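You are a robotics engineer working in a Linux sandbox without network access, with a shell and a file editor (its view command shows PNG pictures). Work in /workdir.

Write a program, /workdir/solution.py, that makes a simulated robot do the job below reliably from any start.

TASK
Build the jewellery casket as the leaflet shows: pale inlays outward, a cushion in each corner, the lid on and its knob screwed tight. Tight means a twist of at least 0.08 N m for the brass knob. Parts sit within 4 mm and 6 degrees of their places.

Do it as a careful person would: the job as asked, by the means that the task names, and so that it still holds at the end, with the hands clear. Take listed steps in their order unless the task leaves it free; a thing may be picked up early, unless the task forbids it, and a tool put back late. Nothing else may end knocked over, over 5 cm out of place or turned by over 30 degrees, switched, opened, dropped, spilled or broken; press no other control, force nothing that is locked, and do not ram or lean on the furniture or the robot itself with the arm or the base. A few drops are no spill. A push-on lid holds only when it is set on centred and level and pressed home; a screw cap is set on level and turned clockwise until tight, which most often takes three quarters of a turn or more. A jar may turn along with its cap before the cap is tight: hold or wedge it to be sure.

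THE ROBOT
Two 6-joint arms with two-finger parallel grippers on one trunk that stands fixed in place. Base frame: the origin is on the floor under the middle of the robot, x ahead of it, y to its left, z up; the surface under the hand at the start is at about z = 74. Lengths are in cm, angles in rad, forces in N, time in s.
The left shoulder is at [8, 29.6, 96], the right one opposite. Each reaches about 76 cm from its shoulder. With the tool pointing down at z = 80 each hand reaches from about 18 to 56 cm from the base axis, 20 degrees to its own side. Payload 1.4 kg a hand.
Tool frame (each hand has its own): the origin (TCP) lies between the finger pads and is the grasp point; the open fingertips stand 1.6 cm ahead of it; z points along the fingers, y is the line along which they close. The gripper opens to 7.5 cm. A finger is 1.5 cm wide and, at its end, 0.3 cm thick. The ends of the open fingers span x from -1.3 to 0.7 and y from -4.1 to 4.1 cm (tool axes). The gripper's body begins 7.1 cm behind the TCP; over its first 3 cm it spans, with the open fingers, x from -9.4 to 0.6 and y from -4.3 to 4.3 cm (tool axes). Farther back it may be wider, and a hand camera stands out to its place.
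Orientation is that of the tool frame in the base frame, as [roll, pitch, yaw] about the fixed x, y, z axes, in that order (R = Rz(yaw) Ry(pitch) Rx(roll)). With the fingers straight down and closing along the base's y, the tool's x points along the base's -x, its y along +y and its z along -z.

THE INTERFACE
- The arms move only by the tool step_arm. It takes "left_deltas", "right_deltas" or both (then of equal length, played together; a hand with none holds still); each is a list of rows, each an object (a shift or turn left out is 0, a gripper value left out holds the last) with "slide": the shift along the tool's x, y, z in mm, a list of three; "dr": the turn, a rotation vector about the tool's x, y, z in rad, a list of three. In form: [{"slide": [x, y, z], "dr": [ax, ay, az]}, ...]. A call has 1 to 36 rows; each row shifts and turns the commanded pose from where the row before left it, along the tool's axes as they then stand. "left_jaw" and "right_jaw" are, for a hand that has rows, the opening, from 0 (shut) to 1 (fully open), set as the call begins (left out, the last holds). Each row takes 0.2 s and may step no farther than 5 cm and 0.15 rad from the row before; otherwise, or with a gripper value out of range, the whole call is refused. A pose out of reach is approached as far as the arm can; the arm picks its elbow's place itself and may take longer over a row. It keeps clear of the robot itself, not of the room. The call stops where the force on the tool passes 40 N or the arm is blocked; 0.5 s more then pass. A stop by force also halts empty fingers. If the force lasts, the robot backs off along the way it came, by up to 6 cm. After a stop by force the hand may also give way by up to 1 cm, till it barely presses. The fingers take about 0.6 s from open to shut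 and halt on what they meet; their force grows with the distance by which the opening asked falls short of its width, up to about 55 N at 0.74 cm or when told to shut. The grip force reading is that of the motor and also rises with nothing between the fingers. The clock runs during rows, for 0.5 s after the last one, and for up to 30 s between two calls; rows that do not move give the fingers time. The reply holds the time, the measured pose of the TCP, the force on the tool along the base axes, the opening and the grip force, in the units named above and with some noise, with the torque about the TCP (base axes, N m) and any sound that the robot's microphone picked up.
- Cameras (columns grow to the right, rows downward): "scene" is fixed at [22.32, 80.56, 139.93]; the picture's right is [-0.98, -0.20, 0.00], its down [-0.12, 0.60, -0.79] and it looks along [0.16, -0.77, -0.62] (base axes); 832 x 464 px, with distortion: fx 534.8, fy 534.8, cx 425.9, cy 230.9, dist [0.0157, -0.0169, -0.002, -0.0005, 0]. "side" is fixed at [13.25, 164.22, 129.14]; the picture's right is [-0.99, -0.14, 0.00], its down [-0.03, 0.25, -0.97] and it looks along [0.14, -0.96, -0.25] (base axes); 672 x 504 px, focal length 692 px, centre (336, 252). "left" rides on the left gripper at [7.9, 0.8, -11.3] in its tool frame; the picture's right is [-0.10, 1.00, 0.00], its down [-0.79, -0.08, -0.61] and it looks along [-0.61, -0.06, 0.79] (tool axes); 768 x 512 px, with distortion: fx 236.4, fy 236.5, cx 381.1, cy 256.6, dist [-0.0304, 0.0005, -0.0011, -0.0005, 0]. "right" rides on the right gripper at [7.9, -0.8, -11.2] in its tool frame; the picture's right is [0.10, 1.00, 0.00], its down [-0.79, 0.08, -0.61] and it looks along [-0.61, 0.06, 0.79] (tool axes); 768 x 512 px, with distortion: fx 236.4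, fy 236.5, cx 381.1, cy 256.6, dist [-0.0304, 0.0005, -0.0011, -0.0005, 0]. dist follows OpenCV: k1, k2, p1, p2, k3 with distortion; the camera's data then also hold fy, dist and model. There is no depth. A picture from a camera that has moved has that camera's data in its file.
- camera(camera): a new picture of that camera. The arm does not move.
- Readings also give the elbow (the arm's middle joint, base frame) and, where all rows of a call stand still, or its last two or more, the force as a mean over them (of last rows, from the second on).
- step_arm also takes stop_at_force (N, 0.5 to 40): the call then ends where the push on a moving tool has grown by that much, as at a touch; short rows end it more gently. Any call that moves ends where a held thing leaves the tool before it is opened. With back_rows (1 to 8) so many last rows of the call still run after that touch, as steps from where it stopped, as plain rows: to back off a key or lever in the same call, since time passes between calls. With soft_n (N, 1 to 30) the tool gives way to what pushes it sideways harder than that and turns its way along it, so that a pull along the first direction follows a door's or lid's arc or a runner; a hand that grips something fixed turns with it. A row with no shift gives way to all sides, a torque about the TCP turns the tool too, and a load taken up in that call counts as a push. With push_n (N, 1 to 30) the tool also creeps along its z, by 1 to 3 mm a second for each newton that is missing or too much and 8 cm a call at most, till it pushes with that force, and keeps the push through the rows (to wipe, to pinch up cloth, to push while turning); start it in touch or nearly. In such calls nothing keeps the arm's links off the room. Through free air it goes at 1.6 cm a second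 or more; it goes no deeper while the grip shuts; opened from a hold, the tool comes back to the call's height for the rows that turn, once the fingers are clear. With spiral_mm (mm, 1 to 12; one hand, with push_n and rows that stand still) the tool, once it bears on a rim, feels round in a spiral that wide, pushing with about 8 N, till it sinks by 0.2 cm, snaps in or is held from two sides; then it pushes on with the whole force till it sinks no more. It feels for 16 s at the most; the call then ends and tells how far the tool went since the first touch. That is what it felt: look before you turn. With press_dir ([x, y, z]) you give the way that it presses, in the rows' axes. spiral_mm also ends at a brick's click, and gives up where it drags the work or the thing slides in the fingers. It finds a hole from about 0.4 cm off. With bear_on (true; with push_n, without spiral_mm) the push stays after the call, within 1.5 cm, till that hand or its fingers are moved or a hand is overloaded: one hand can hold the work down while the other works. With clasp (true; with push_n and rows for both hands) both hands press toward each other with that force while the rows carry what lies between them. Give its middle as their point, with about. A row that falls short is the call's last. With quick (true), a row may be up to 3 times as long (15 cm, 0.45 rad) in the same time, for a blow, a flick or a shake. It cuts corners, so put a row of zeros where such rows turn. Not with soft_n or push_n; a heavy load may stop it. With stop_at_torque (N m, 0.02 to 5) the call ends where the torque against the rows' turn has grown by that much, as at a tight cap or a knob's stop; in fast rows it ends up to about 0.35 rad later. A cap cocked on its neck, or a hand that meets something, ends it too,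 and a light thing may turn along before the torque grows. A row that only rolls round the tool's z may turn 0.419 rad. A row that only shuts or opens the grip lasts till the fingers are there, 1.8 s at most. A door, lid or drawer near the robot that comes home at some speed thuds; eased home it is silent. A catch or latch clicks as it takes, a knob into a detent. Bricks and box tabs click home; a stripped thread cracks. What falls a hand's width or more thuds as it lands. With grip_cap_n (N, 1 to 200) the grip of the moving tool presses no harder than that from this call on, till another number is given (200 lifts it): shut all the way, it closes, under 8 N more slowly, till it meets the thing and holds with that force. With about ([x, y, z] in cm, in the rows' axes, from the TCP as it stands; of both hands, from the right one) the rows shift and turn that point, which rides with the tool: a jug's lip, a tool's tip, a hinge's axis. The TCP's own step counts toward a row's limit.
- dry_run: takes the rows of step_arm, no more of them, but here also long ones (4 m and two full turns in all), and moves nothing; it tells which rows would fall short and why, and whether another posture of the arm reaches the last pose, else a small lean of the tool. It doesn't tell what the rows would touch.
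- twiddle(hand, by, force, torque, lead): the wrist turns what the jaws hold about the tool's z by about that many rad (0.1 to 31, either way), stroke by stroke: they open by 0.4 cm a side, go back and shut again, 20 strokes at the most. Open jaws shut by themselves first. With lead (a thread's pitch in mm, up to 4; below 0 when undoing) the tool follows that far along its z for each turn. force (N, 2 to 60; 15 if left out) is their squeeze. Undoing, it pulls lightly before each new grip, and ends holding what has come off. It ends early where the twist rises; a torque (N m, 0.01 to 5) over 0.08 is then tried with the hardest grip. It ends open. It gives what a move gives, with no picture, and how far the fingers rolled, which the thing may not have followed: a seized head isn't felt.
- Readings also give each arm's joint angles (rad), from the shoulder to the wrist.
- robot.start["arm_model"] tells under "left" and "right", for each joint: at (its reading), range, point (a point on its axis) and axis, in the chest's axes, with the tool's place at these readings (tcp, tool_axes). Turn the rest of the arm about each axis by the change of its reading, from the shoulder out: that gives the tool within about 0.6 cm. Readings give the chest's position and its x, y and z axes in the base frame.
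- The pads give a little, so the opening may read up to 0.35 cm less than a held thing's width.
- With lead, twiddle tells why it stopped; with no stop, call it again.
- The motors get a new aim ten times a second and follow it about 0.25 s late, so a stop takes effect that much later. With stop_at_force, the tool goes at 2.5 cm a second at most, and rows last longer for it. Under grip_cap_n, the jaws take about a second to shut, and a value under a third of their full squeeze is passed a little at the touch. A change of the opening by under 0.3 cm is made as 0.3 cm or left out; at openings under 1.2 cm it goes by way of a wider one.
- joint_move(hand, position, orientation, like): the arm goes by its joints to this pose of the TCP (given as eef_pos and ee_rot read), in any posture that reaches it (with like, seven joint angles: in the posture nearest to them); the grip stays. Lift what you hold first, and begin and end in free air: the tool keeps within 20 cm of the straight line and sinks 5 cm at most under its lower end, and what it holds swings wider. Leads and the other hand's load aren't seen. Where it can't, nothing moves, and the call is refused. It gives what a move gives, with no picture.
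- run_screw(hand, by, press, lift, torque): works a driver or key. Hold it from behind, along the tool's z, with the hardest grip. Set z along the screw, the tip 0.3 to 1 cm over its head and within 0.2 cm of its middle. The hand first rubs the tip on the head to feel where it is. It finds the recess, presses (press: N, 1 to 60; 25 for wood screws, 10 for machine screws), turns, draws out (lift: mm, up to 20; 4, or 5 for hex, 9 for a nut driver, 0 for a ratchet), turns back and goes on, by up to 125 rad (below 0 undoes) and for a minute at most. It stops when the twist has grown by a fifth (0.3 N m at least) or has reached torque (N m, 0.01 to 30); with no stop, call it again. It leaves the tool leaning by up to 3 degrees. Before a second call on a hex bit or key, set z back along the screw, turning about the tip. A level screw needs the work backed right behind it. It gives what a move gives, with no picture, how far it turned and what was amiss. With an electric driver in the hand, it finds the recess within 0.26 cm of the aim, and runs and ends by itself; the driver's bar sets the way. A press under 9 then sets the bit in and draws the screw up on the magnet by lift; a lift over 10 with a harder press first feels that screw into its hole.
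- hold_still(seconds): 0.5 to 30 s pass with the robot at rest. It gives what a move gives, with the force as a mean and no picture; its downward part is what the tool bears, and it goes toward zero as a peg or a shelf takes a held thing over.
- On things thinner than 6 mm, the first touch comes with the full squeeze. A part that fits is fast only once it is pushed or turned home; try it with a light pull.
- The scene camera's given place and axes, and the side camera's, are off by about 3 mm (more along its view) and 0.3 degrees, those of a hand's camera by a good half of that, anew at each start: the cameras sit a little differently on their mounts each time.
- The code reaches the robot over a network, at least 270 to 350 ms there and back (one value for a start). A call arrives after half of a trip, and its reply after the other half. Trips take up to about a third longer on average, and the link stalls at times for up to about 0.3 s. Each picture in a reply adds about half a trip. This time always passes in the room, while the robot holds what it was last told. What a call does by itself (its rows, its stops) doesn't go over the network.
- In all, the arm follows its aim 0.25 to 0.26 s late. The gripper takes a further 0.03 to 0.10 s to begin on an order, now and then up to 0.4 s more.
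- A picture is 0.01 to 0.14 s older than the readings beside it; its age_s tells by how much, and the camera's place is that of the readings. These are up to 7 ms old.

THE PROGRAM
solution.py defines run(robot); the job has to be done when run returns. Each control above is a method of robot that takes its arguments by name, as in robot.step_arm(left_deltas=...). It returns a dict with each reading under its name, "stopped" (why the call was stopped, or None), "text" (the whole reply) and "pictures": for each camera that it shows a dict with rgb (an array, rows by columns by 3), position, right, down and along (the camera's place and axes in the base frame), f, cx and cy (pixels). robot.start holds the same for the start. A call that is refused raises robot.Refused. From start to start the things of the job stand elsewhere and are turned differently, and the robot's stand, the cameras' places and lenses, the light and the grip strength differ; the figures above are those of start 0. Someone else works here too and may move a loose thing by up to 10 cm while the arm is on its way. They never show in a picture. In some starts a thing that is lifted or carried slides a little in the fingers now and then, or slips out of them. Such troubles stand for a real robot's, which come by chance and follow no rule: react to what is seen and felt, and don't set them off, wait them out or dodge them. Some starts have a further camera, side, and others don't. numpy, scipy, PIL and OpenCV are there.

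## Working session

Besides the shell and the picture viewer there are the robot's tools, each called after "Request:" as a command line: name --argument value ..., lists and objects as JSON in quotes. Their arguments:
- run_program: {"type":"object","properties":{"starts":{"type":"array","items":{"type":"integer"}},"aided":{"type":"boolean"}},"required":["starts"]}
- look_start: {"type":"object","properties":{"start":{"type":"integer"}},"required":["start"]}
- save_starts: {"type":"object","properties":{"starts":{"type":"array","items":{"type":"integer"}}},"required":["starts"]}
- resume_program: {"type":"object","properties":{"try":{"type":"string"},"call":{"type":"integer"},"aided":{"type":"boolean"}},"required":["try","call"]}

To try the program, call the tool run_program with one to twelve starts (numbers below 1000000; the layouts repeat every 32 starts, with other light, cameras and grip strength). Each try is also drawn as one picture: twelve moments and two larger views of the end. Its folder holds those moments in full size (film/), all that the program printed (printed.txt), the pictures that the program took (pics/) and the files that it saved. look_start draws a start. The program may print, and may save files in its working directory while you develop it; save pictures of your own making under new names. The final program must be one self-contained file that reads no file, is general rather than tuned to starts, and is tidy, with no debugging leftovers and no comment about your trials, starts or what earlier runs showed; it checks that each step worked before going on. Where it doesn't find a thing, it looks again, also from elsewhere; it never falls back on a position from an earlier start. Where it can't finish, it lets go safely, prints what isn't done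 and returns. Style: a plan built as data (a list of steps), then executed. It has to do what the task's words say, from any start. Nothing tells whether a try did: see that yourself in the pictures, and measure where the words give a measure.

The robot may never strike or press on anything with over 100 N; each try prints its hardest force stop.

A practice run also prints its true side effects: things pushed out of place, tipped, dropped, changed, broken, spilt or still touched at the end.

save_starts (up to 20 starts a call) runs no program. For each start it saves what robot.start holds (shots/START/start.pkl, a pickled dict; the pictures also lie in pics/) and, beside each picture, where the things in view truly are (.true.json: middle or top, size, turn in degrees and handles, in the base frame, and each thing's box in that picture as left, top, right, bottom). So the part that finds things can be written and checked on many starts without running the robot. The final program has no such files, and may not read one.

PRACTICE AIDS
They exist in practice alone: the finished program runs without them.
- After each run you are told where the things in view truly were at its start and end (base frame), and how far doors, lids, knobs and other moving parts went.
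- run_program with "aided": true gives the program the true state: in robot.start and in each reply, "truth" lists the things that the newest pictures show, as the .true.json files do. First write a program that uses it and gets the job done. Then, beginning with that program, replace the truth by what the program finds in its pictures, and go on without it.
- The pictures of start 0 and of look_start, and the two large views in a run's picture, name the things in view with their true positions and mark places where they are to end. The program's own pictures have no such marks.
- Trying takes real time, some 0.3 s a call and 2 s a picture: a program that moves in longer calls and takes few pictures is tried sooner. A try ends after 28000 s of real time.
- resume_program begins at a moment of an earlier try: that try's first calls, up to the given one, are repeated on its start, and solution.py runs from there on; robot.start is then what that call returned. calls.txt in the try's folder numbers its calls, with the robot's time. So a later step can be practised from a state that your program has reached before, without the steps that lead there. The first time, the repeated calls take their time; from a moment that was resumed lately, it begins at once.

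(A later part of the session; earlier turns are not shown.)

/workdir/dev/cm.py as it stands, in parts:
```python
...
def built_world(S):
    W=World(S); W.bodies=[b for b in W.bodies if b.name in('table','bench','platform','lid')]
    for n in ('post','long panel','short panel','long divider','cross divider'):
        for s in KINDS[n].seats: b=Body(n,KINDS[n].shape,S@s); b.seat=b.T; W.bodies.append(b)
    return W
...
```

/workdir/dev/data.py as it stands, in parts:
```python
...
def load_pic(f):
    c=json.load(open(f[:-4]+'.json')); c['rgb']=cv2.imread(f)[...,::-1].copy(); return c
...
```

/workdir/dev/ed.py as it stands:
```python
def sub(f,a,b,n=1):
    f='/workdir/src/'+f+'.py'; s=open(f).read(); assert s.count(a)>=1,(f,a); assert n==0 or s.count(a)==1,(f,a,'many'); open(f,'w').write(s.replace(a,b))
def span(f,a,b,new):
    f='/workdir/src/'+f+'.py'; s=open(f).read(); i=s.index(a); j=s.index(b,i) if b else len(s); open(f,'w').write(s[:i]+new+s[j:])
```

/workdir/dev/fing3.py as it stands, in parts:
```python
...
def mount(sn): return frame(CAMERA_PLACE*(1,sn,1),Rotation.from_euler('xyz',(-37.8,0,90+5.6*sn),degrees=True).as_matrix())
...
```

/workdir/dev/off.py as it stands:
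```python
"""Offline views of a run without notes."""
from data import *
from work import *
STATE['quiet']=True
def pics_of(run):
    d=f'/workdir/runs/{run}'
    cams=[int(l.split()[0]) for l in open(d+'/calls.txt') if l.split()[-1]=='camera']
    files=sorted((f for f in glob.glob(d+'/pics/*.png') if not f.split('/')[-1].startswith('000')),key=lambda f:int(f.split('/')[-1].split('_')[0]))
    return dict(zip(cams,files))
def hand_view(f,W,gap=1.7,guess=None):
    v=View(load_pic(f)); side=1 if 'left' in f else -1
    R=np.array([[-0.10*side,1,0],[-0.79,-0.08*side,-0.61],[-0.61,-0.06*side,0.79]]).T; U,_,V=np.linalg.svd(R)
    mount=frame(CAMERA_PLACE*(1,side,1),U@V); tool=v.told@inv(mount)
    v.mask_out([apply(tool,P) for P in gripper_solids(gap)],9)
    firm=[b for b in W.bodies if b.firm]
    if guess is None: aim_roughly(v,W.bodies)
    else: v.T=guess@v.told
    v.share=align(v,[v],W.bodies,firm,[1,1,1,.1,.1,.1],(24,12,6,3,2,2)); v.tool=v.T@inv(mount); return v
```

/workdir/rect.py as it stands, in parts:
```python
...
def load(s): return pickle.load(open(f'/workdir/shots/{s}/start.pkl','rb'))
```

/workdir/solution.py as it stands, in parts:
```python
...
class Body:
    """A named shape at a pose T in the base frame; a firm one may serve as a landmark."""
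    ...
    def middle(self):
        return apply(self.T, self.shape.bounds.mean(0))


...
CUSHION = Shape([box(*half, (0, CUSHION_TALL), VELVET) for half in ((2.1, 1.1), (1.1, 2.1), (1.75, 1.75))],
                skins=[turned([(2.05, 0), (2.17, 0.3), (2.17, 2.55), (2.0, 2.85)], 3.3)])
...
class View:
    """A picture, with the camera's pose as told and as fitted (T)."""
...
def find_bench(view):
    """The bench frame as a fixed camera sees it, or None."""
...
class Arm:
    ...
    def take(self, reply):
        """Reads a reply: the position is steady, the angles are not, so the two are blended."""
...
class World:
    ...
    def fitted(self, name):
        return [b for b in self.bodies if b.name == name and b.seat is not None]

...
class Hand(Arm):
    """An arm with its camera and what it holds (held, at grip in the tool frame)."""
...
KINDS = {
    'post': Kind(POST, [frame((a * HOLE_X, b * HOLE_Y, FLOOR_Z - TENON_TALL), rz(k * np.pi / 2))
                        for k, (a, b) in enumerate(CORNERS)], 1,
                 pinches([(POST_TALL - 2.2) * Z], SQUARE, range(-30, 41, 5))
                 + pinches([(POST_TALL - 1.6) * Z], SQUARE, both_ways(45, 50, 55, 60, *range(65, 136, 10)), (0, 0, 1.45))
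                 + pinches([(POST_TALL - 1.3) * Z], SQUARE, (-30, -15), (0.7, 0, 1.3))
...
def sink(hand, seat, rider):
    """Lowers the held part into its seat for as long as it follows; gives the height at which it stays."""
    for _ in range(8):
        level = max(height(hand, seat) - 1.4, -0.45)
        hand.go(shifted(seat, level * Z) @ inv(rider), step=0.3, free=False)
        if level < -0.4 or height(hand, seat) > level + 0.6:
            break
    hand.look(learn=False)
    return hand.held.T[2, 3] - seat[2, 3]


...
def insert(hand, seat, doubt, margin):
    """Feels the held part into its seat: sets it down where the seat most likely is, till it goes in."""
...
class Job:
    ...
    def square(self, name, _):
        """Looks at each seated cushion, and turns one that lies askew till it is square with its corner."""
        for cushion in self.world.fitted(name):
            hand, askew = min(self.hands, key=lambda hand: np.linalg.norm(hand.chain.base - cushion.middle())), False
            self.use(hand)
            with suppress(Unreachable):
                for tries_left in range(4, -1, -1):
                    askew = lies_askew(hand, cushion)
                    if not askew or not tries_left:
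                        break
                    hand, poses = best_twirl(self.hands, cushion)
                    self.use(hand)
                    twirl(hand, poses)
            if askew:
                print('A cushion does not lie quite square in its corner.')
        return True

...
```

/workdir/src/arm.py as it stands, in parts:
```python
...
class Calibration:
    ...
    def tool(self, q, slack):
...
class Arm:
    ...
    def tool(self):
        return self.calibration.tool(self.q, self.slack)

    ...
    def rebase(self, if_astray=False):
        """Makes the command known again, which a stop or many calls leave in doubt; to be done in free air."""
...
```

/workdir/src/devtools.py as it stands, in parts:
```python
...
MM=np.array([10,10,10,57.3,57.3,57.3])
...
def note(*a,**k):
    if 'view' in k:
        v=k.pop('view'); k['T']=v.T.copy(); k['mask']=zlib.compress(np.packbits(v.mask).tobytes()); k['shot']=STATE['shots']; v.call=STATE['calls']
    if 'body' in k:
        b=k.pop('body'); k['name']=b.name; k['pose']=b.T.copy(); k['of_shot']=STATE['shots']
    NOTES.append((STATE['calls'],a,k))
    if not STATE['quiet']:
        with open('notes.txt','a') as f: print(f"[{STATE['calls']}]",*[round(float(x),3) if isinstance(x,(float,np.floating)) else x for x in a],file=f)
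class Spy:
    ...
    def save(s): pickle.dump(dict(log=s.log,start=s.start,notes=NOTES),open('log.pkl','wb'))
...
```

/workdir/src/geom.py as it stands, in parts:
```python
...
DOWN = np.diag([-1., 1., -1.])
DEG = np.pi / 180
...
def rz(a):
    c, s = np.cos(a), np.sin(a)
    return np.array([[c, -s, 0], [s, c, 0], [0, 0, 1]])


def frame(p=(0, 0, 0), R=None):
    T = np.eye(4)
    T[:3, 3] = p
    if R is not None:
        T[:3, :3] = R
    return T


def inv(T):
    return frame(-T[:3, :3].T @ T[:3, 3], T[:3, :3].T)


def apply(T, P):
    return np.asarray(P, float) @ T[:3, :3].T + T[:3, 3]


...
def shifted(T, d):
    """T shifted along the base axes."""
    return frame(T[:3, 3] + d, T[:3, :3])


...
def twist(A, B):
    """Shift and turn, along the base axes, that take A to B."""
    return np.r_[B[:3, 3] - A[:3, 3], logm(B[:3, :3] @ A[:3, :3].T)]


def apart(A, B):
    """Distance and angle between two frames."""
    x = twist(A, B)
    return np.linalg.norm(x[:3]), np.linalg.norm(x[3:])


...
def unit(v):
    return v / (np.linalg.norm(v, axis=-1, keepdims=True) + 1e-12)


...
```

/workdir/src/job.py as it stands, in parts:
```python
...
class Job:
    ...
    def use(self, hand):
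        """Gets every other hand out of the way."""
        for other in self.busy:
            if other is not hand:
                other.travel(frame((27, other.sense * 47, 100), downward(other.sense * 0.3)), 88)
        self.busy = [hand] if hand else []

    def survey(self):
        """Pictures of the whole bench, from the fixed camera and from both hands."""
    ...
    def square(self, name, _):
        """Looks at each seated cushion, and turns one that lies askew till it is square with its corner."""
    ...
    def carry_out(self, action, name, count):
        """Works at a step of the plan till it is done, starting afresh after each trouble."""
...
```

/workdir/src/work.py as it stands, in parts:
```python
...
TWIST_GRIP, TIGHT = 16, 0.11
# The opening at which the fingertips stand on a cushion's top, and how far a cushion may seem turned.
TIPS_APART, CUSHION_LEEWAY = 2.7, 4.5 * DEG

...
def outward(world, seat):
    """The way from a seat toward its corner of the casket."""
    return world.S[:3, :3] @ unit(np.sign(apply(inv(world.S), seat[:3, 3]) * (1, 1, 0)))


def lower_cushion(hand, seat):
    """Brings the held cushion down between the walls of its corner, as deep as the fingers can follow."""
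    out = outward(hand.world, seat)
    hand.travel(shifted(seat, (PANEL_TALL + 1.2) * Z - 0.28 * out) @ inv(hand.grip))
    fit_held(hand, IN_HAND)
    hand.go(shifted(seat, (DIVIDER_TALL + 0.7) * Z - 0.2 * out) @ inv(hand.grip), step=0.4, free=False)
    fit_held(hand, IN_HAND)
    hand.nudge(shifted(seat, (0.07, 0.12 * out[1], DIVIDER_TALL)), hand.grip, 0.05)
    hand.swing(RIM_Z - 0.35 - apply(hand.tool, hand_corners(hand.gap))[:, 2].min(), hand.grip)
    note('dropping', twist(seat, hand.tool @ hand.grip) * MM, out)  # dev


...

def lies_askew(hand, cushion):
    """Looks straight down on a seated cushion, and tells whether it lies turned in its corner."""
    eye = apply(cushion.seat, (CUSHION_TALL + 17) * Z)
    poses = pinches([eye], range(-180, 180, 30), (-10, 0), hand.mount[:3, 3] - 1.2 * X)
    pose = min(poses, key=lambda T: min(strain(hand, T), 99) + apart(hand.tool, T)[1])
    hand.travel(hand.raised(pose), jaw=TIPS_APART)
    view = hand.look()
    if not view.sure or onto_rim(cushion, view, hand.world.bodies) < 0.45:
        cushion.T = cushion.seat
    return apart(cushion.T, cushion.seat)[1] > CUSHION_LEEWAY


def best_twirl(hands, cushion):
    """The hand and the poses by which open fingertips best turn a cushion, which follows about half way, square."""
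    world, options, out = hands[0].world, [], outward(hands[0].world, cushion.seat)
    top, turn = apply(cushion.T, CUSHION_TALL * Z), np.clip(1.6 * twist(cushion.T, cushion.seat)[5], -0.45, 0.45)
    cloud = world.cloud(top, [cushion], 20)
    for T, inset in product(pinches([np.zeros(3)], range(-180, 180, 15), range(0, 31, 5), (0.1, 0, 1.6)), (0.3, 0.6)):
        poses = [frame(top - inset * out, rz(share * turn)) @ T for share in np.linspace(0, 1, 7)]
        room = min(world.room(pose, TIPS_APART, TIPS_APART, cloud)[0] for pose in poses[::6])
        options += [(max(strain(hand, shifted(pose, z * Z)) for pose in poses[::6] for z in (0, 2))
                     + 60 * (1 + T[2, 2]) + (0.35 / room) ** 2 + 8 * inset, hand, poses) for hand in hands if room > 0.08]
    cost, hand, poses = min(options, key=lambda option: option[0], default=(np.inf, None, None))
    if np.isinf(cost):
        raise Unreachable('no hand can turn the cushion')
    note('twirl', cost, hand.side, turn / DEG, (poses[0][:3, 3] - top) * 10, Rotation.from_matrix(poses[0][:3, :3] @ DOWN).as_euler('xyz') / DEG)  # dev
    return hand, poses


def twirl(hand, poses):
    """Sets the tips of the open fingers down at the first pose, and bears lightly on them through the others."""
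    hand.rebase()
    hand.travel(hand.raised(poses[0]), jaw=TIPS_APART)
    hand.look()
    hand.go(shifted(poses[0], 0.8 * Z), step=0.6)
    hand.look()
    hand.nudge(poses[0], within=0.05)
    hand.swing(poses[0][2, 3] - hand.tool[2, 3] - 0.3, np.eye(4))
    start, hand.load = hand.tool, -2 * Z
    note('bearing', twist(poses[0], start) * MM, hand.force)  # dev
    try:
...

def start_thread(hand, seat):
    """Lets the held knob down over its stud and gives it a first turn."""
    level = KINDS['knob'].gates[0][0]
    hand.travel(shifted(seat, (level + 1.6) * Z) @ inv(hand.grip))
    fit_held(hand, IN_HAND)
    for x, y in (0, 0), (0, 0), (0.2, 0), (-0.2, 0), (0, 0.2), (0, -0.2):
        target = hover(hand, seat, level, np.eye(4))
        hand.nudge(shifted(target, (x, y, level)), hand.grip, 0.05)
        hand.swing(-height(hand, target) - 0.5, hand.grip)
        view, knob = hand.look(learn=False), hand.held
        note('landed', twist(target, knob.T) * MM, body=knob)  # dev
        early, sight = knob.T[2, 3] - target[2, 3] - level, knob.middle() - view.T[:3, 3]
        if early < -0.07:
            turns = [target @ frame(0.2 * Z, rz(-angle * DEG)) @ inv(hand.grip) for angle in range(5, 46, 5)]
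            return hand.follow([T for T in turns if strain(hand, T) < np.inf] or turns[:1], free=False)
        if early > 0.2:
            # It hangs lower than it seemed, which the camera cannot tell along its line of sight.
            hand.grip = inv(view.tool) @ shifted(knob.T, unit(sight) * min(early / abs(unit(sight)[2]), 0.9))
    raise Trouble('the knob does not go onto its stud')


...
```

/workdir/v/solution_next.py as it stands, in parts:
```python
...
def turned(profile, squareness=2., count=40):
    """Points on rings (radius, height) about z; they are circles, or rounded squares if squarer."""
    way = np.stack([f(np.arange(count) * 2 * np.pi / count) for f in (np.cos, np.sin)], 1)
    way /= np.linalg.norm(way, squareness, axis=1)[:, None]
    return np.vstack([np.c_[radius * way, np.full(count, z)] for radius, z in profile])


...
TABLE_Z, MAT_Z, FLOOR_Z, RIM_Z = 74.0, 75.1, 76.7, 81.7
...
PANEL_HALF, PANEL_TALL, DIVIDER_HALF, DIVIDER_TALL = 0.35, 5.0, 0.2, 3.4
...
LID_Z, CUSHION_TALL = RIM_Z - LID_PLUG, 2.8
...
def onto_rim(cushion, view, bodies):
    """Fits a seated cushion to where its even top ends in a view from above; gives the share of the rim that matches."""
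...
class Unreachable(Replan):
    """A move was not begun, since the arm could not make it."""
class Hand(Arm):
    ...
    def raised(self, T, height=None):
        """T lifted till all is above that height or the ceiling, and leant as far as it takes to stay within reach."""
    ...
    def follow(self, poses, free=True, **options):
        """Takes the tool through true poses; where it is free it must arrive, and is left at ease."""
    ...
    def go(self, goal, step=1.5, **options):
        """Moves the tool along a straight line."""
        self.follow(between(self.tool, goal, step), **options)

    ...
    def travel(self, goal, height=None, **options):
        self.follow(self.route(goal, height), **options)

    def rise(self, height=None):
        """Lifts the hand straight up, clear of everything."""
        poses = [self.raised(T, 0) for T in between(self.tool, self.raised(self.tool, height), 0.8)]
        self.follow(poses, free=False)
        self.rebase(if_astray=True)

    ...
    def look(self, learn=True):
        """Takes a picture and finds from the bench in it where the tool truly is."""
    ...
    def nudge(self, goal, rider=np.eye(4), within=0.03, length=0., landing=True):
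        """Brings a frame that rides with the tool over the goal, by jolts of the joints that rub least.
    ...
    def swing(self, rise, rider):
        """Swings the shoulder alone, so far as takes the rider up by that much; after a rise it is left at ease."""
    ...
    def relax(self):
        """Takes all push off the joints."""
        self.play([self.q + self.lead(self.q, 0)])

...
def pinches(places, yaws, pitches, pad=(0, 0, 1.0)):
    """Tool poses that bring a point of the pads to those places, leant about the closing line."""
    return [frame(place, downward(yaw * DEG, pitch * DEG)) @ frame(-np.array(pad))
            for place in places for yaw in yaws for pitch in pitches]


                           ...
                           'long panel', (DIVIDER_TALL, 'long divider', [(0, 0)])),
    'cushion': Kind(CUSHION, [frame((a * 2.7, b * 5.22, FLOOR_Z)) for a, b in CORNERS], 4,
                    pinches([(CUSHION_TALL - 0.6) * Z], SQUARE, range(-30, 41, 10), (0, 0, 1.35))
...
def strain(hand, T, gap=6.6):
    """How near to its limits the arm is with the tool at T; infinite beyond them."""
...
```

```bash
cd /workdir/dev && cat > e_tmp.py <<'E'
from ed import *
sub('work','''# The opening at which the fingertips stand on a cushion's top, and how far a cushion may seem turned.
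TIPS_APART, CUSHION_LEEWAY = 2.7, 4.5 * DEG''','''# The opening at which the fingertips stand on a cushion's top, and how far a cushion may seem shifted and turned.
TIPS_APART, CUSHION_LEEWAY = 2.7, (0.34, 4.5 * DEG)''')
sub('work','''    hand.nudge(shifted(seat, (0.07, 0.12 * out[1], DIVIDER_TALL)), hand.grip, 0.05)
''','''    # It keeps farthest off the divider that would tip it between the pads; the swing draws it toward the robot.
    aside = out - hand.tool[:3, 1] * (out @ hand.tool[:3, 1])
    hand.nudge(shifted(seat, DIVIDER_TALL * Z + 0.06 * (X + out + 2 * aside)), hand.grip, 0.05)
''')
span('work','def lies_askew(','def start_thread(','''def lies_askew(hand, cushion):
    """Looks straight down on a seated cushion, and tells whether it lies turned or off the middle of its corner."""
    eye = apply(cushion.seat, (CUSHION_TALL + 17) * Z)
    poses = pinches([eye], range(-180, 180, 30), (-10, 0), hand.mount[:3, 3] - 1.2 * X)
    pose = min(poses, key=lambda T: min(strain(hand, T), 99) + apart(hand.tool, T)[1])
    hand.travel(hand.raised(pose), jaw=TIPS_APART)
    view = hand.look()
    if not view.sure or onto_rim(cushion, view, hand.world.bodies) < 0.45:
        cushion.T = cushion.seat
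    return (np.array(apart(cushion.T, cushion.seat)) > CUSHION_LEEWAY).any()


def best_twirl(hands, cushion, rock=0):
    """The hand and the poses by which open fingertips best draw a cushion to the middle and turn it square.

    It follows a turn about half way.
    """
    world, options, out = hands[0].world, [], outward(hands[0].world, cushion.seat)
    top, error = apply(cushion.T, CUSHION_TALL * Z), twist(cushion.T, cushion.seat)
    turn, shift = np.clip(1.6 * error[5], -0.45, 0.45), error[:3]
    cloud = world.cloud(top, [cushion], 20)
    for T, inset in product(pinches([np.zeros(3)], range(-180, 180, 15), range(0, 31, 5), (0.1, 0, 1.6)), (0, 0.3, 0.6)):
        poses = [frame(top - inset * out + share * shift, rz(share * turn + rock * np.sin(2 * np.pi * share) * (1.5 - share))) @ T for share in np.linspace(0, 1, 13)]
        room = min(world.room(pose, TIPS_APART, TIPS_APART, cloud)[0] for pose in poses[::12])
        options += [(max(strain(hand, shifted(pose, z * Z)) for pose in poses[::12] for z in (0, 2))
                     + 60 * (1 + T[2, 2]) + (0.35 / room) ** 2 + 8 * inset, hand, poses) for hand in hands if room > 0.08]
    cost, hand, poses = min(options, key=lambda option: option[0], default=(np.inf, None, None))
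    if np.isinf(cost):
        raise Unreachable('no hand can turn the cushion')
    note('twirl', cost, hand.side, turn / DEG, shift * 10, rock, (poses[0][:3, 3] - top) * 10, Rotation.from_matrix(poses[0][:3, :3] @ DOWN).as_euler('xyz') / DEG)  # dev
    return hand, poses


def twirl(hand, poses):
    """Sets the tips of the open fingers down at the first pose, and bears lightly on them through the others."""
    hand.rebase()
    hand.travel(hand.raised(poses[0]), jaw=TIPS_APART)
    hand.look()
    hand.go(shifted(poses[0], 0.8 * Z), step=0.6)
    hand.look()
    hand.nudge(poses[0], within=0.05)
    hand.swing(poses[0][2, 3] - hand.tool[2, 3] - 0.3, np.eye(4))
    note('bearing', twist(poses[0], hand.tool) * MM, hand.force)  # dev
    poses, hand.load = [shifted(T @ inv(poses[0]) @ hand.tool, -0.15 * Z) for T in poses], -2 * Z
    try:
        hand.follow(poses, free=False)
        for _ in range(4):
            lacking = (poses[-1] - hand.tool)[:3, 3] * (1, 1, 0)
            note('twirled', twist(poses[0], hand.tool) * MM, 'lacking', lacking * 10, hand.force)  # dev
            if np.linalg.norm(lacking) < 0.13:
                break
            hand.load = hand.load + 1.2 * unit(lacking)
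            hand.follow(3 * poses[-1:], free=False)
        note('drawn', twist(poses[0], hand.tool) * MM, hand.force)  # dev
    finally:
        hand.load = np.zeros(3)
    hand.relax()
    hand.rise()


''')
sub('plan','frame((a * 2.7, b * 5.22, FLOOR_Z))','frame((a * 2.72, b * 5.22, FLOOR_Z))')
E
python e_tmp.py; cd ..; grep -n "def lead" -A12 src/arm.py; grep -n "^STIFF\|^FRICTION\|^SOFT\|^GIVE\|^[A-Z_, ]* = " src/arm.py; grep -n "def twist\b\|def twist(" -A4 src/geom.py; grep -n "def apart" -A4 src/geom.py; sed -n 938,947p runs/051_start8011/calls.txt | tr '\n' ';'; cat src/devtools.py | head -45; ls shots | tr '\n' ' '; cat dev/ed.py
```

```text
149:    def lead(self, q, way):
150-        """How far the command must be ahead for each joint to turn that way; way 0 is at ease."""
151-        load = np.ones(6)
152-        load[1] = np.hypot(*(apply(self.chain.forward(q), self.chain.wrist) - self.chain.base)[:2]) / 45
153-        friction = load * ((LEAD_UP + LEAD_DOWN) + (LEAD_UP - LEAD_DOWN) * np.clip(way, -1, 1)) / 2
154-        return friction + self.effort(q, (0, 0, 1.2), self.load)
155-
156-    def rows(self, commands, step=4.8, turn=0.145):
157-        """The rows that take the tool's command through joint commands, and the pose where they leave it.
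158-
159-        The controller rounds each row, so the next one makes up for that.
160-        """
161-        rows, last = [], self.aim
7:LEAD_UP = np.array([0.008, 0.023, 0.0135, 0.0115, 0.0115, 0.014])
8:LEAD_DOWN = np.array([-0.008, -0.031, -0.018, -0.012, -0.011, -0.014])
9:STIFFNESS = np.array([8000, 8000, 8000, 1000, 1000, 1000])
10:BACKLASH = np.array([0.0033, 0.001, 0.001, 0.001, 0.003, 0.0015])
11:PLAY = BACKLASH * (1, 0, 0, 0, 1, 1)
13:DRIFT = 1 / 60
15:LIGHT = np.array([0, 3, 4, 5])
16:BITE, JOLT_SHARE = np.array([0.018, 0.018, 0.021, 0.015]), np.array([0.48, 0.42, 0.36, 0.42])
41:        R = hand @ rx(q[4]) @ DOWN @ rz(q[5])
56:        M = rz(-swing) @ T[:3, :3]
72:    SIGMA = np.repeat([0.05, 1.0, 0.7, 0.001, 0.01, 0.005, 0.01], [6, 3, 3, 6, 5, 2, 6])
73:    WEIGHT = np.repeat([12., 250.], 3)
74:    TYPICAL = np.array([0, 0.8, 1.3, 1.0, 0, 0])
84:        T = twisted(T, -J @ (slack * PLAY))
89:        T, F = self.features(q, slack)
98:        T, F = self.features(q, slack)
125:        A = np.vstack([chain.jacobian(q) * weight[:, None], np.eye(6) / 0.001])
194:        T = self.chain.forward(q)
66:def twist(A, B):
67-    """Shift and turn, along the base axes, that take A to B."""
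68-    return np.r_[B[:3, 3] - A[:3, 3], logm(B[:3, :3] @ A[:3, :3].T)]
69-
70-
71:def apart(A, B):
72-    """Distance and angle between two frames."""
73-    x = twist(A, B)
74-    return np.linalg.norm(x[:3]), np.linalg.norm(x[3:])
75-
938 1541.3 s step_arm;939 1541.7 s camera;940 1542.3 s dry_run;941 1544.8 s step_arm;942 1545.3 s dry_run;943 1551.6 s step_arm;944 1552.1 s dry_run;945 1557.1 s step_arm;946 1557.4 s camera;947 1558.3 s dry_run;"""Development only: logging. Lines that end in '# dev' are stripped by build.py."""
import numpy as np, pickle, time, zlib
np.set_printoptions(precision=2,suppress=True,linewidth=200)
MM=np.array([10,10,10,57.3,57.3,57.3])
NOTES=[]; STATE=dict(calls=0,shots=0,quiet=False)
def note(*a,**k):
    if 'view' in k:
        v=k.pop('view'); k['T']=v.T.copy(); k['mask']=zlib.compress(np.packbits(v.mask).tobytes()); k['shot']=STATE['shots']; v.call=STATE['calls']
    if 'body' in k:
        b=k.pop('body'); k['name']=b.name; k['pose']=b.T.copy(); k['of_shot']=STATE['shots']
    NOTES.append((STATE['calls'],a,k))
    if not STATE['quiet']:
        with open('notes.txt','a') as f: print(f"[{STATE['calls']}]",*[round(float(x),3) if isinstance(x,(float,np.floating)) else x for x in a],file=f)
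class Spy:
    def __init__(s,robot): s._r=robot; s.start=robot.start; s.Refused=robot.Refused; s.log=[]
    def __getattr__(s,n):
        if n.startswith('__'): raise AttributeError(n)
        f=getattr(s._r,n)
        def g(**k):
            STATE['calls']+=1; STATE['shots']+=n=='camera'; r=f(**k); s.log.append((n,k,{a:b for a,b in r.items() if a!='pictures'}))
            t=[l for l in r['text'].split('\n') if not l.startswith(('stops so far','time_s','left_','right_','chest','left joints','right joints'))]
            if n not in('camera','dry_run') and t or 'short' in r['text']: note('TEXT',t)
            return r
        return g
    def save(s): pickle.dump(dict(log=s.log,start=s.start,notes=NOTES),open('log.pkl','wb'))
class _P(pickle.Pickler):
    def persistent_id(s,o):
        if isinstance(o,Spy): return 'robot'
        if type(o).__name__=='Shape':
            import kit; return [n for n,v in vars(kit).items() if v is o][0]
        if type(o).__name__=='View': return 'view'
def checkpoint(job,label=''):
    note('CHECKPOINT',label)
    if label==STATE.get('stop'): job.world=None; job.busy=[]; raise RuntimeError('dev stop')
    with open(f"ck{STATE['calls']:04d}.pkl",'wb') as f: _P(f).dump(job.__dict__)
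def restore(job,robot):
    import kit,json
    if robot.start['time_s']<1: return False
    conf=json.load(open('/workdir/resume.json')); path=conf['file']; STATE['stop']=conf.get('stop')
    class U(pickle.Unpickler):
        def persistent_load(s,n): return robot if n=='robot' else None if n=='view' else getattr(kit,n)
    job.__dict__.update(U(open(path,'rb')).load()); STATE['calls']=int(path[-8:-4])
    for b in job.world.bodies: b.__dict__.setdefault('stops',[])
    for h in job.hands: h.__dict__.setdefault('drift',1)
    return True
0 1 10 11 12 13 14 15 16 17 18 19 2 20 21 22 23 24 25 26 27 28 29 3 30 31 4 5 6 6041 7 8 9 def sub(f,a,b,n=1):
    f='/workdir/src/'+f+'.py'; s=open(f).read(); assert s.count(a)>=1,(f,a); assert n==0 or s.count(a)==1,(f,a,'many'); open(f,'w').write(s.replace(a,b))
def span(f,a,b,new):
    f='/workdir/src/'+f+'.py'; s=open(f).read(); i=s.index(a); j=s.index(b,i) if b else len(s); open(f,'w').write(s[:i]+new+s[j:])
```

Request:
save_starts --starts '[8011]'

```text
shots/8011: start.pkl, pics/000_scene.true.json, pics/000_right.true.json, pics/000_left.true.json, pics/000_side.true.json
```

```bash
cd /workdir/dev && cat > e_tmp.py <<'E'
from ed import *
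sub('work','''        for _ in range(4):
            lacking''','''        for _ in range(8):
            lacking''')
sub('work','hand.load + 1.2 * unit(lacking)','hand.load + 2.5 * lacking')
E
python e_tmp.py; cd ..; cat > v/exp_dr.py <<'E'
import sys,pickle; sys.path.insert(0,'/workdir/src'); sys.path.insert(0,'/workdir/v')
from job import *
from exp_cush import built_world
def run(robot):
    now=robot.start; robot=Spy(robot); robot.start=pickle.load(open('/workdir/shots/8011/start.pkl','rb'))
    try:
        S=find_bench(View(robot.camera(camera='scene')['pictures']['scene']))
        W=built_world(S); L,h=Hand(robot,'left',W),Hand(robot,'right',W); L.take(now); h.take(now); h.rebase(); L.rebase()
        for s in KINDS['cushion'].seats:
            c=Body('cushion',CUSHION,S@s); c.seat=S@s; W.bodies.append(c)
        J=Job(robot); J.world,J.hands,J.busy=W,[L,h],[L,h]
        J.survey()
        note('PHASE square'); J.square('cushion',4)
        def measure(c):
            hand=min(J.hands,key=lambda hand: np.linalg.norm(hand.chain.base-c.middle())); J.use(hand); lies_askew(hand,c)
        for rocks,goals in (((0,.15,0,.15),((.3,.2),(-.3,.2),(.3,-.2),(-.3,-.2))),((.15,0,.15,0),((0,0),)*4)):
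            for c,rock,g in zip(W.fitted('cushion'),rocks,goals):
                note('PHASE goal',g,rock)
                try:
                    seat=c.seat; c.seat=shifted(seat,np.r_[g,0])
                    try: hand,poses=best_twirl(J.hands,c,rock)
                    finally: c.seat=seat
                    J.use(hand); twirl(hand,poses); measure(c)
                except Trouble as t: note('PHASE trouble',t)
        note('PHASE square'); J.carry_out('square','cushion',4); J.use(None)
    except Exception:
        import traceback; note('CRASH',traceback.format_exc())
    robot.save()
E
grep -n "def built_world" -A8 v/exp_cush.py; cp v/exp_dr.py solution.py
cd dev && cat > t_tmp.py <<'E'
from cm import *
import time
P=pics_of('051_start8011'); f=[P[c] for c in P if 'scene' in P[c] and c<945][-1]; S=find_bench(View(load_pic(f))); print(S[:3,3])
sys.path.insert(0,'/workdir/v'); import exp_dr
class R: 
    start=pickle.load(open('/workdir/shots/8011/start.pkl','rb'))
W=exp_dr.built_world(S); H=[Hand(R,s,W) for s in('left','right')]
for s in KINDS['cushion'].seats:
    c=Body('cushion',CUSHION,S@s); c.seat=S@s; W.bodies.append(c)
STATE['quiet']=True
for c in W.fitted('cushion'):
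  for g in ((.45,.3),(-.4,-.3)):
    c.T=shifted(c.seat,np.r_[g,0]); t=time.time(); h,p=best_twirl(H,c); print(NOTES[-1][1],round(time.time()-t,1))
E
python t_tmp.py
```

```text
3:def built_world(S):
4-    W=World(S); W.bodies=[b for b in W.bodies if b.name in('table','bench','platform','lid')]
5-    for n in ('post','long panel','short panel','long divider','cross divider'):
6-        for s in KINDS[n].seats: b=Body(n,KINDS[n].shape,S@s); b.seat=b.T; W.bodies.append(b)
7-    return W
8-def run(robot):
9-    now=robot.start; robot=Spy(robot); robot.start=pickle.load(open('/workdir/shots/6041/start.pkl','rb'))
10-    try:
11-        d=[d for d in pickle.load(open('/workdir/v/cy.pkl','rb')) if (d['st'],d['call'])==(6041,708)][0]
[45.346  4.139  0.   ]
('twirl', np.float64(11.38410103694169), 'left', np.float64(0.0), array([-4.5, -3. ,  0. ]), 0, array([-3.981, -3.941, 16.026]), array([   0.,   -5., -135.])) 1.5
('twirl', np.float64(9.96854304519933), 'left', np.float64(0.0), array([4., 3., 0.]), 0, array([-0.707, -0.707, 16.   ]), array([   0.,    0., -135.])) 1.5
('twirl', np.float64(22.30185703273926), 'left', np.float64(0.0), array([-4.5, -3. ,  0. ]), 0, array([ 5.223, -4.263, 16.   ]), array([0., 0., 0.])) 1.5
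('twirl', np.float64(18.32312940357606), 'left', np.float64(0.0), array([4., 3., 0.]), 0, array([ 4.223, -5.263, 16.   ]), array([  0.,   0., -90.])) 1.5
('twirl', np.float64(16.06318940301942), 'left', np.float64(0.0), array([-4.5, -3. ,  0. ]), 0, array([ 0.707,  0.707, 16.   ]), array([ 0.,  0., 45.])) 1.4
('twirl', np.float64(11.178618395994388), 'left', np.float64(0.0), array([4., 3., 0.]), 0, array([ 3.981,  3.941, 16.026]), array([-0., -5., 45.])) 1.5
Traceback (most recent call last):
  File "/workdir/dev/t_tmp.py", line 13, in <module>
    c.T=shifted(c.seat,np.r_[g,0]); t=time.time(); h,p=best_twirl(H,c); print(NOTES[-1][1],round(time.time()-t,1))
                                                       ~~~~~~~~~~^^^^^
  File "/workdir/src/work.py", line 387, in best_twirl
    raise Unreachable('no hand can turn the cushion')
hand.Unreachable: no hand can turn the cushion
```

```bash
cd /workdir/dev && grep -n "def room" -A22 ../src/room.py; grep -n "def strain" -A22 ../src/plan.py; cat >> t_tmp.py <<'E'
E
python - <<'E'
from cm import *
sys.path.insert(0,'/workdir/v'); import exp_dr
STATE['quiet']=True
class R: 
    start=pickle.load(open('/workdir/shots/8011/start.pkl','rb'))
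for sy in (4.1,-5,10,0):
  S=frame((45.3,sy,0),rz(-.02))
  W=exp_dr.built_world(S); H=[Hand(R,s,W) for s in('left','right')]
  for s in KINDS['cushion'].seats:
    c=Body('cushion',CUSHION,S@s); c.seat=S@s; W.bodies.append(c)
  for c in W.fitted('cushion'):
    out=[]
    for g in ((.4,.28),(-.4,-.28),(.4,-.28),(-.4,.28),(0,0)):
      c.T=shifted(c.seat,np.r_[g,0])
      try: h,p=best_twirl(H,c); a=NOTES[-1][1]; out.append(f'{a[1]:5.1f}{a[2][0]} p{a[7][1]:3.0f} e{np.hypot(*a[6][:2]):.0f}')
      except Unreachable: out.append('   --         ')
    c.T=c.seat; print(sy,np.sign(c.seat[:2,3]-S[:2,3]),*out,sep=' | ')
  if sy==-5: break
E
```

```text
83:    def room(self, T, shut, wide, cloud):
84-        """The least distance of the hand from things as it comes straight down to T, and from the ground."""
85-        corners = apply(T, hand_corners(wide))
86-        lo, hi = corners.min(0) - 1.2, corners.max(0) + 1.2
87-        cloud = cloud[(cloud > lo).all(1) & (cloud[:, :2] < hi[:2]).all(1)]
88-        P = np.vstack([apply(inv(T), cloud[cloud[:, 2] - lift > lo[2]] - lift * Z) for lift in (0, 1.2, 2.4, 3.6, 5)])
89-        return hand_distance(P, shut, wide).min(initial=1.2), (corners[:, 2] - ground(self.S, corners)).min()
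101:def strain(hand, T, gap=6.6):
102-    """How near to its limits the arm is with the tool at T; infinite beyond them."""
103-    q = hand.joints_for(T, np.zeros(6), 2)
104-    spare = np.minimum(q - hand.chain.limits[:, 0], hand.chain.limits[:, 1] - q)
105-    spare[2] = q[2] - 0.33
106-    distance = body_distance(hand.chain.forward(q), gap) if spare.min() > 0.07 else 0
107-    return ((0.12 / spare) ** 2).sum() + max(0, 2.5 - distance) ** 2 if distance > 0.15 else np.inf
108-
109-
110-def leant(hand, T, pivot, angle):
111-    """A board at T, leant toward the arm about the line along it through a point of its own."""
112-    away = np.sign(T[:2, 0] @ (T[:2, 3] - hand.chain.base[:2]))
113-    return T @ frame(pivot, ry(-away * angle)) @ frame(-pivot)
114-
115-
116-def stance(hand, kind, T, pinch, heights, pivot):
117-    """The least lean at which the hand has the part so high above T, and the strain at it."""
118-    for lean in np.arange(0, 29 if kind.thin else 1, 2) * DEG:
119-        tool = leant(hand, T, pivot, lean) @ pinch
120-        if hand.chain.inverse(tool)[2] > -0.4:
121-            total = strain(hand, shifted(tool, max(heights) * Z), kind.opening + 0.6)
122-            if total < (2.2 if kind.thin else 12):
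123-                return lean, total + strain(hand, shifted(tool, min(heights) * Z), kind.opening + 0.6)
4.1 | [1. 1.] |  11.2l p -5 e6 |   8.3l p  0 e1 |  21.3l p -5 e6 |  14.9l p -5 e6 |   2.5l p  0 e1
4.1 | [-1.  1.] |  16.6l p -5 e6 |  20.2l p  0 e7 |  17.2l p  0 e1 |   6.7l p  0 e4 |   4.2l p  0 e4
4.1 | [-1. -1.] |   8.2l p  0 e1 |  11.0l p -5 e6 |  15.7r p  0 e7 |  21.3r p -5 e6 |   2.4l p  0 e1
4.1 | [ 1. -1.] |    --          |    --          |   7.1r p  0 e4 |  17.6r p  0 e1 |   4.8r p  0 e1
-5 | [1. 1.] |  21.9l p  0 e4 |   9.3l p  0 e1 |    --          |  20.0r p-10 e7 |   3.5l p  0 e1
-5 | [-1.  1.] |  16.8l p -5 e6 |  18.9r p -5 e6 |  17.2r p  0 e1 |   6.7r p  0 e4 |   4.4r p  0 e1
-5 | [-1. -1.] |   8.1r p  0 e1 |  10.9r p -5 e6 |  14.8r p  0 e7 |  21.2r p -5 e6 |   2.2r p  0 e1
-5 | [ 1. -1.] |  20.3r p  0 e7 |    --          |   6.9r p  0 e4 |  17.4r p  0 e1 |   4.3r p  0 e4
```

```bash
cd /workdir/dev && cat > e_tmp.py <<'E'
from ed import *
span('work','def best_twirl(','    hand.look()\n    hand.go(shifted(poses[0], 0.8','''def best_twirl(hands, cushion, rock=0, tips=1.5):
    """The hand, opening and poses by which fingertips best turn a cushion square, or else draw it to the middle.

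    It follows a turn about half way.
    """
    world, options, out = hands[0].world, [], outward(hands[0].world, cushion.seat)
    top, error = apply(cushion.T, CUSHION_TALL * Z), twist(cushion.T, cushion.seat)
    turned_only = abs(error[5]) > CUSHION_LEEWAY[1]
    opening, turn, shift = (TIPS_APART, np.clip(1.6 * error[5], -0.45, 0.45), 0) if turned_only else (tips, 0, error[:3])
    cloud = world.cloud(top, [cushion], 20)
    for T, inset in product(pinches([np.zeros(3)], range(-180, 180, 15), range(0, 31, 5), (0.1, 0, 1.6)), (0, 0.3, 0.6)):
        poses = [frame(top - inset * out + share * shift, rz(share * turn + rock * np.sin(2 * np.pi * share) * (1.5 - share))) @ T for share in np.linspace(0, 1, 13 if rock else 7)]
        ends = poses[0], poses[-1]
        room = min(world.room(pose, opening, opening, cloud)[0] for pose in ends)
        options += [(max(strain(hand, shifted(pose, z * Z)) for pose in ends for z in (0, 2))
                     + 60 * (1 + T[2, 2]) + (0.35 / room) ** 2 + 8 * inset, hand, poses) for hand in hands if room > 0.08]
    cost, hand, poses = min(options, key=lambda option: option[0], default=(np.inf, None, None))
    if np.isinf(cost):
        raise Unreachable('no hand can turn the cushion')
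    note('twirl', cost, hand.side, turn / DEG, shift * 10, (rock, opening), (poses[0][:3, 3] - top) * 10, Rotation.from_matrix(poses[0][:3, :3] @ DOWN).as_euler('xyz') / DEG)  # dev
    return hand, opening, poses


def twirl(hand, opening, poses):
    """Sets the tips of the open fingers down at the first pose, and bears lightly on them through the others."""
    hand.rebase()
    hand.travel(hand.raised(poses[0]), jaw=opening)
''')
sub('job','''hand, poses = best_twirl(self.hands, cushion)
                    self.use(hand)
                    twirl(hand, poses)''','''hand, *stroke = best_twirl(self.hands, cushion)
                    self.use(hand)
                    twirl(hand, *stroke)''')
E
python e_tmp.py; cd ..; python - <<'E'
s=open('v/exp_dr.py').read()
a=s.index('        for rocks,goals'); b=s.index("        note('PHASE square'); J.carry")
s=s[:a]+'''        for ways,goals in ((((0,1.5),(0,1.5),(0,1.5),(.15,2.2)),((.3,.2),(-.3,.2),(.3,-.2),(-.3,-.2))),(((0,1.5),(.15,2.2),(0,1.5),(0,1.5)),((0,0),)*4)):
            for c,way,g in zip(W.fitted('cushion'),ways,goals):
                note('PHASE goal',g,way)
                try:
                    seat=c.seat; c.seat=frame(seat[:3,3]+np.r_[g,0],c.T[:3,:3])
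                    try: hand,*stroke=best_twirl(J.hands,c,*way)
                    finally: c.seat=seat
                    J.use(hand); twirl(hand,*stroke); measure(c)
                except Trouble as t: note('PHASE trouble',t)
'''+s[b:]
open('v/exp_dr.py','w').write(s)
E
cp v/exp_dr.py solution.py; cd dev; python - <<'E'
from cm import *
sys.path.insert(0,'/workdir/v'); import exp_dr
STATE['quiet']=True
class R: 
    start=pickle.load(open('/workdir/shots/8011/start.pkl','rb'))
for sy in (4.1,):
  S=frame((45.3,sy,0),rz(-.02))
  W=exp_dr.built_world(S); H=[Hand(R,s,W) for s in('left','right')]
  for s in KINDS['cushion'].seats:
    c=Body('cushion',CUSHION,S@s); c.seat=S@s; W.bodies.append(c)
  for c in W.fitted('cushion'):
    out=[]
    for g in ((.4,.28),(-.4,-.28),(.4,-.28),(-.4,.28)):
      c.T=shifted(c.seat,np.r_[g,0])
      try: h,o,p=best_twirl(H,c); a=NOTES[-1][1]; out.append(f'{a[1]:5.1f}{a[2][0]} p{a[7][1]:3.0f} e{np.hypot(*a[6][:2]):.0f}')
      except Unreachable: out.append('   --         ')
    c.T=c.seat; print(sy,np.sign(c.seat[:2,3]-S[:2,3]),*out,sep=' | ')
E
```

```text
4.1 | [1. 1.] |   1.6l p  0 e1 |   0.6l p  0 e1 |   1.8l p  0 e1 |   0.6l p  0 e1
4.1 | [-1.  1.] |   0.4l p  0 e1 |   0.6l p  0 e1 |   0.4l p  0 e1 |   1.3l p  0 e1
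4.1 | [-1. -1.] |   0.7r p  0 e1 |   1.5l p  0 e1 |   0.6r p  0 e1 |   0.8r p  0 e1
4.1 | [ 1. -1.] |   1.9r p  0 e1 |   1.8r p  0 e1 |   1.8r p  0 e1 |   1.5r p  0 e1
```

Request:
resume_program --try "051_start8011" --call 943

```text
start 8011: the program ran to its end; ended at 2055 s after 277 calls; force stops 0; side effects: none; picture: runs/053_start8011/film.png
truly, at the start (base frame, cm): corner post middle [55.7, 32.9, 78.2], turned 66.0 degrees; corner post middle [62.1, -12.4, 78.2], turned 172.0 degrees; corner post middle [45.1, -7.8, 78.2], turned -41.0 degrees; corner post middle [40.2, -32.8, 78.2], turned 73.0 degrees; long side panel middle [63.4, 24.5, 77.6], turned -90.0 degrees; long side panel middle [59.1, 24.5, 77.6], turned -90.0 degrees; short end panel middle [54.8, 24.5, 77.6], turned -90.0 degrees; short end panel middle [50.5, 24.5, 77.6], turned -90.0 degrees; long divider middle [46.2, 24.5, 76.8], turned -90.0 degrees; cross divider middle [41.9, 24.5, 76.8], turned -90.0 degrees; cross divider middle [37.6, 24.5, 76.8], turned -90.0 degrees; red velvet cushion middle [34.7, -5.0, 76.5], turned 88.0 degrees; red velvet cushion middle [47.8, -39.3, 75.9], turned -75.0 degrees; red velvet cushion middle [37.1, -27.1, 76.5], turned -69.0 degrees; red velvet cushion middle [41.1, -39.0, 76.0], turned -171.0 degrees; casket lid middle [58.7, -25.0, 77.5], turned -90.0 degrees
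truly, at the end (base frame, cm): corner post middle [50.9, 11.8, 78.6], turned -1.0 degrees; corner post middle [39.6, 12.0, 78.6], turned 89.0 degrees; corner post middle [50.7, -4.2, 78.6], turned -91.0 degrees; corner post middle [39.5, -4.1, 78.6], turned 179.0 degrees; long side panel middle [39.6, 4.0, 79.2], turned -91.0 degrees; long side panel middle [50.8, 3.8, 79.2], turned 89.0 degrees; short end panel middle [45.2, -4.1, 79.2], turned -1.0 degrees; short end panel middle [45.3, 11.9, 79.2], turned 179.0 degrees; long divider middle [45.3, 3.9, 78.4], turned -91.0 degrees; cross divider middle [45.3, 1.3, 78.4], turned -1.0 degrees; cross divider middle [45.3, 6.5, 78.4], turned -1.0 degrees; red velvet cushion middle [48.2, 9.2, 78.1], turned 0.0 degrees; red velvet cushion middle [42.4, 9.3, 78.1], turned -88.0 degrees; red velvet cushion middle [42.5, -1.4, 78.1], turned -1.0 degrees; red velvet cushion middle [47.7, -1.5, 78.1], turned -91.0 degrees; casket lid middle [48.7, -21.2, 77.5], turned -91.0 degrees
```

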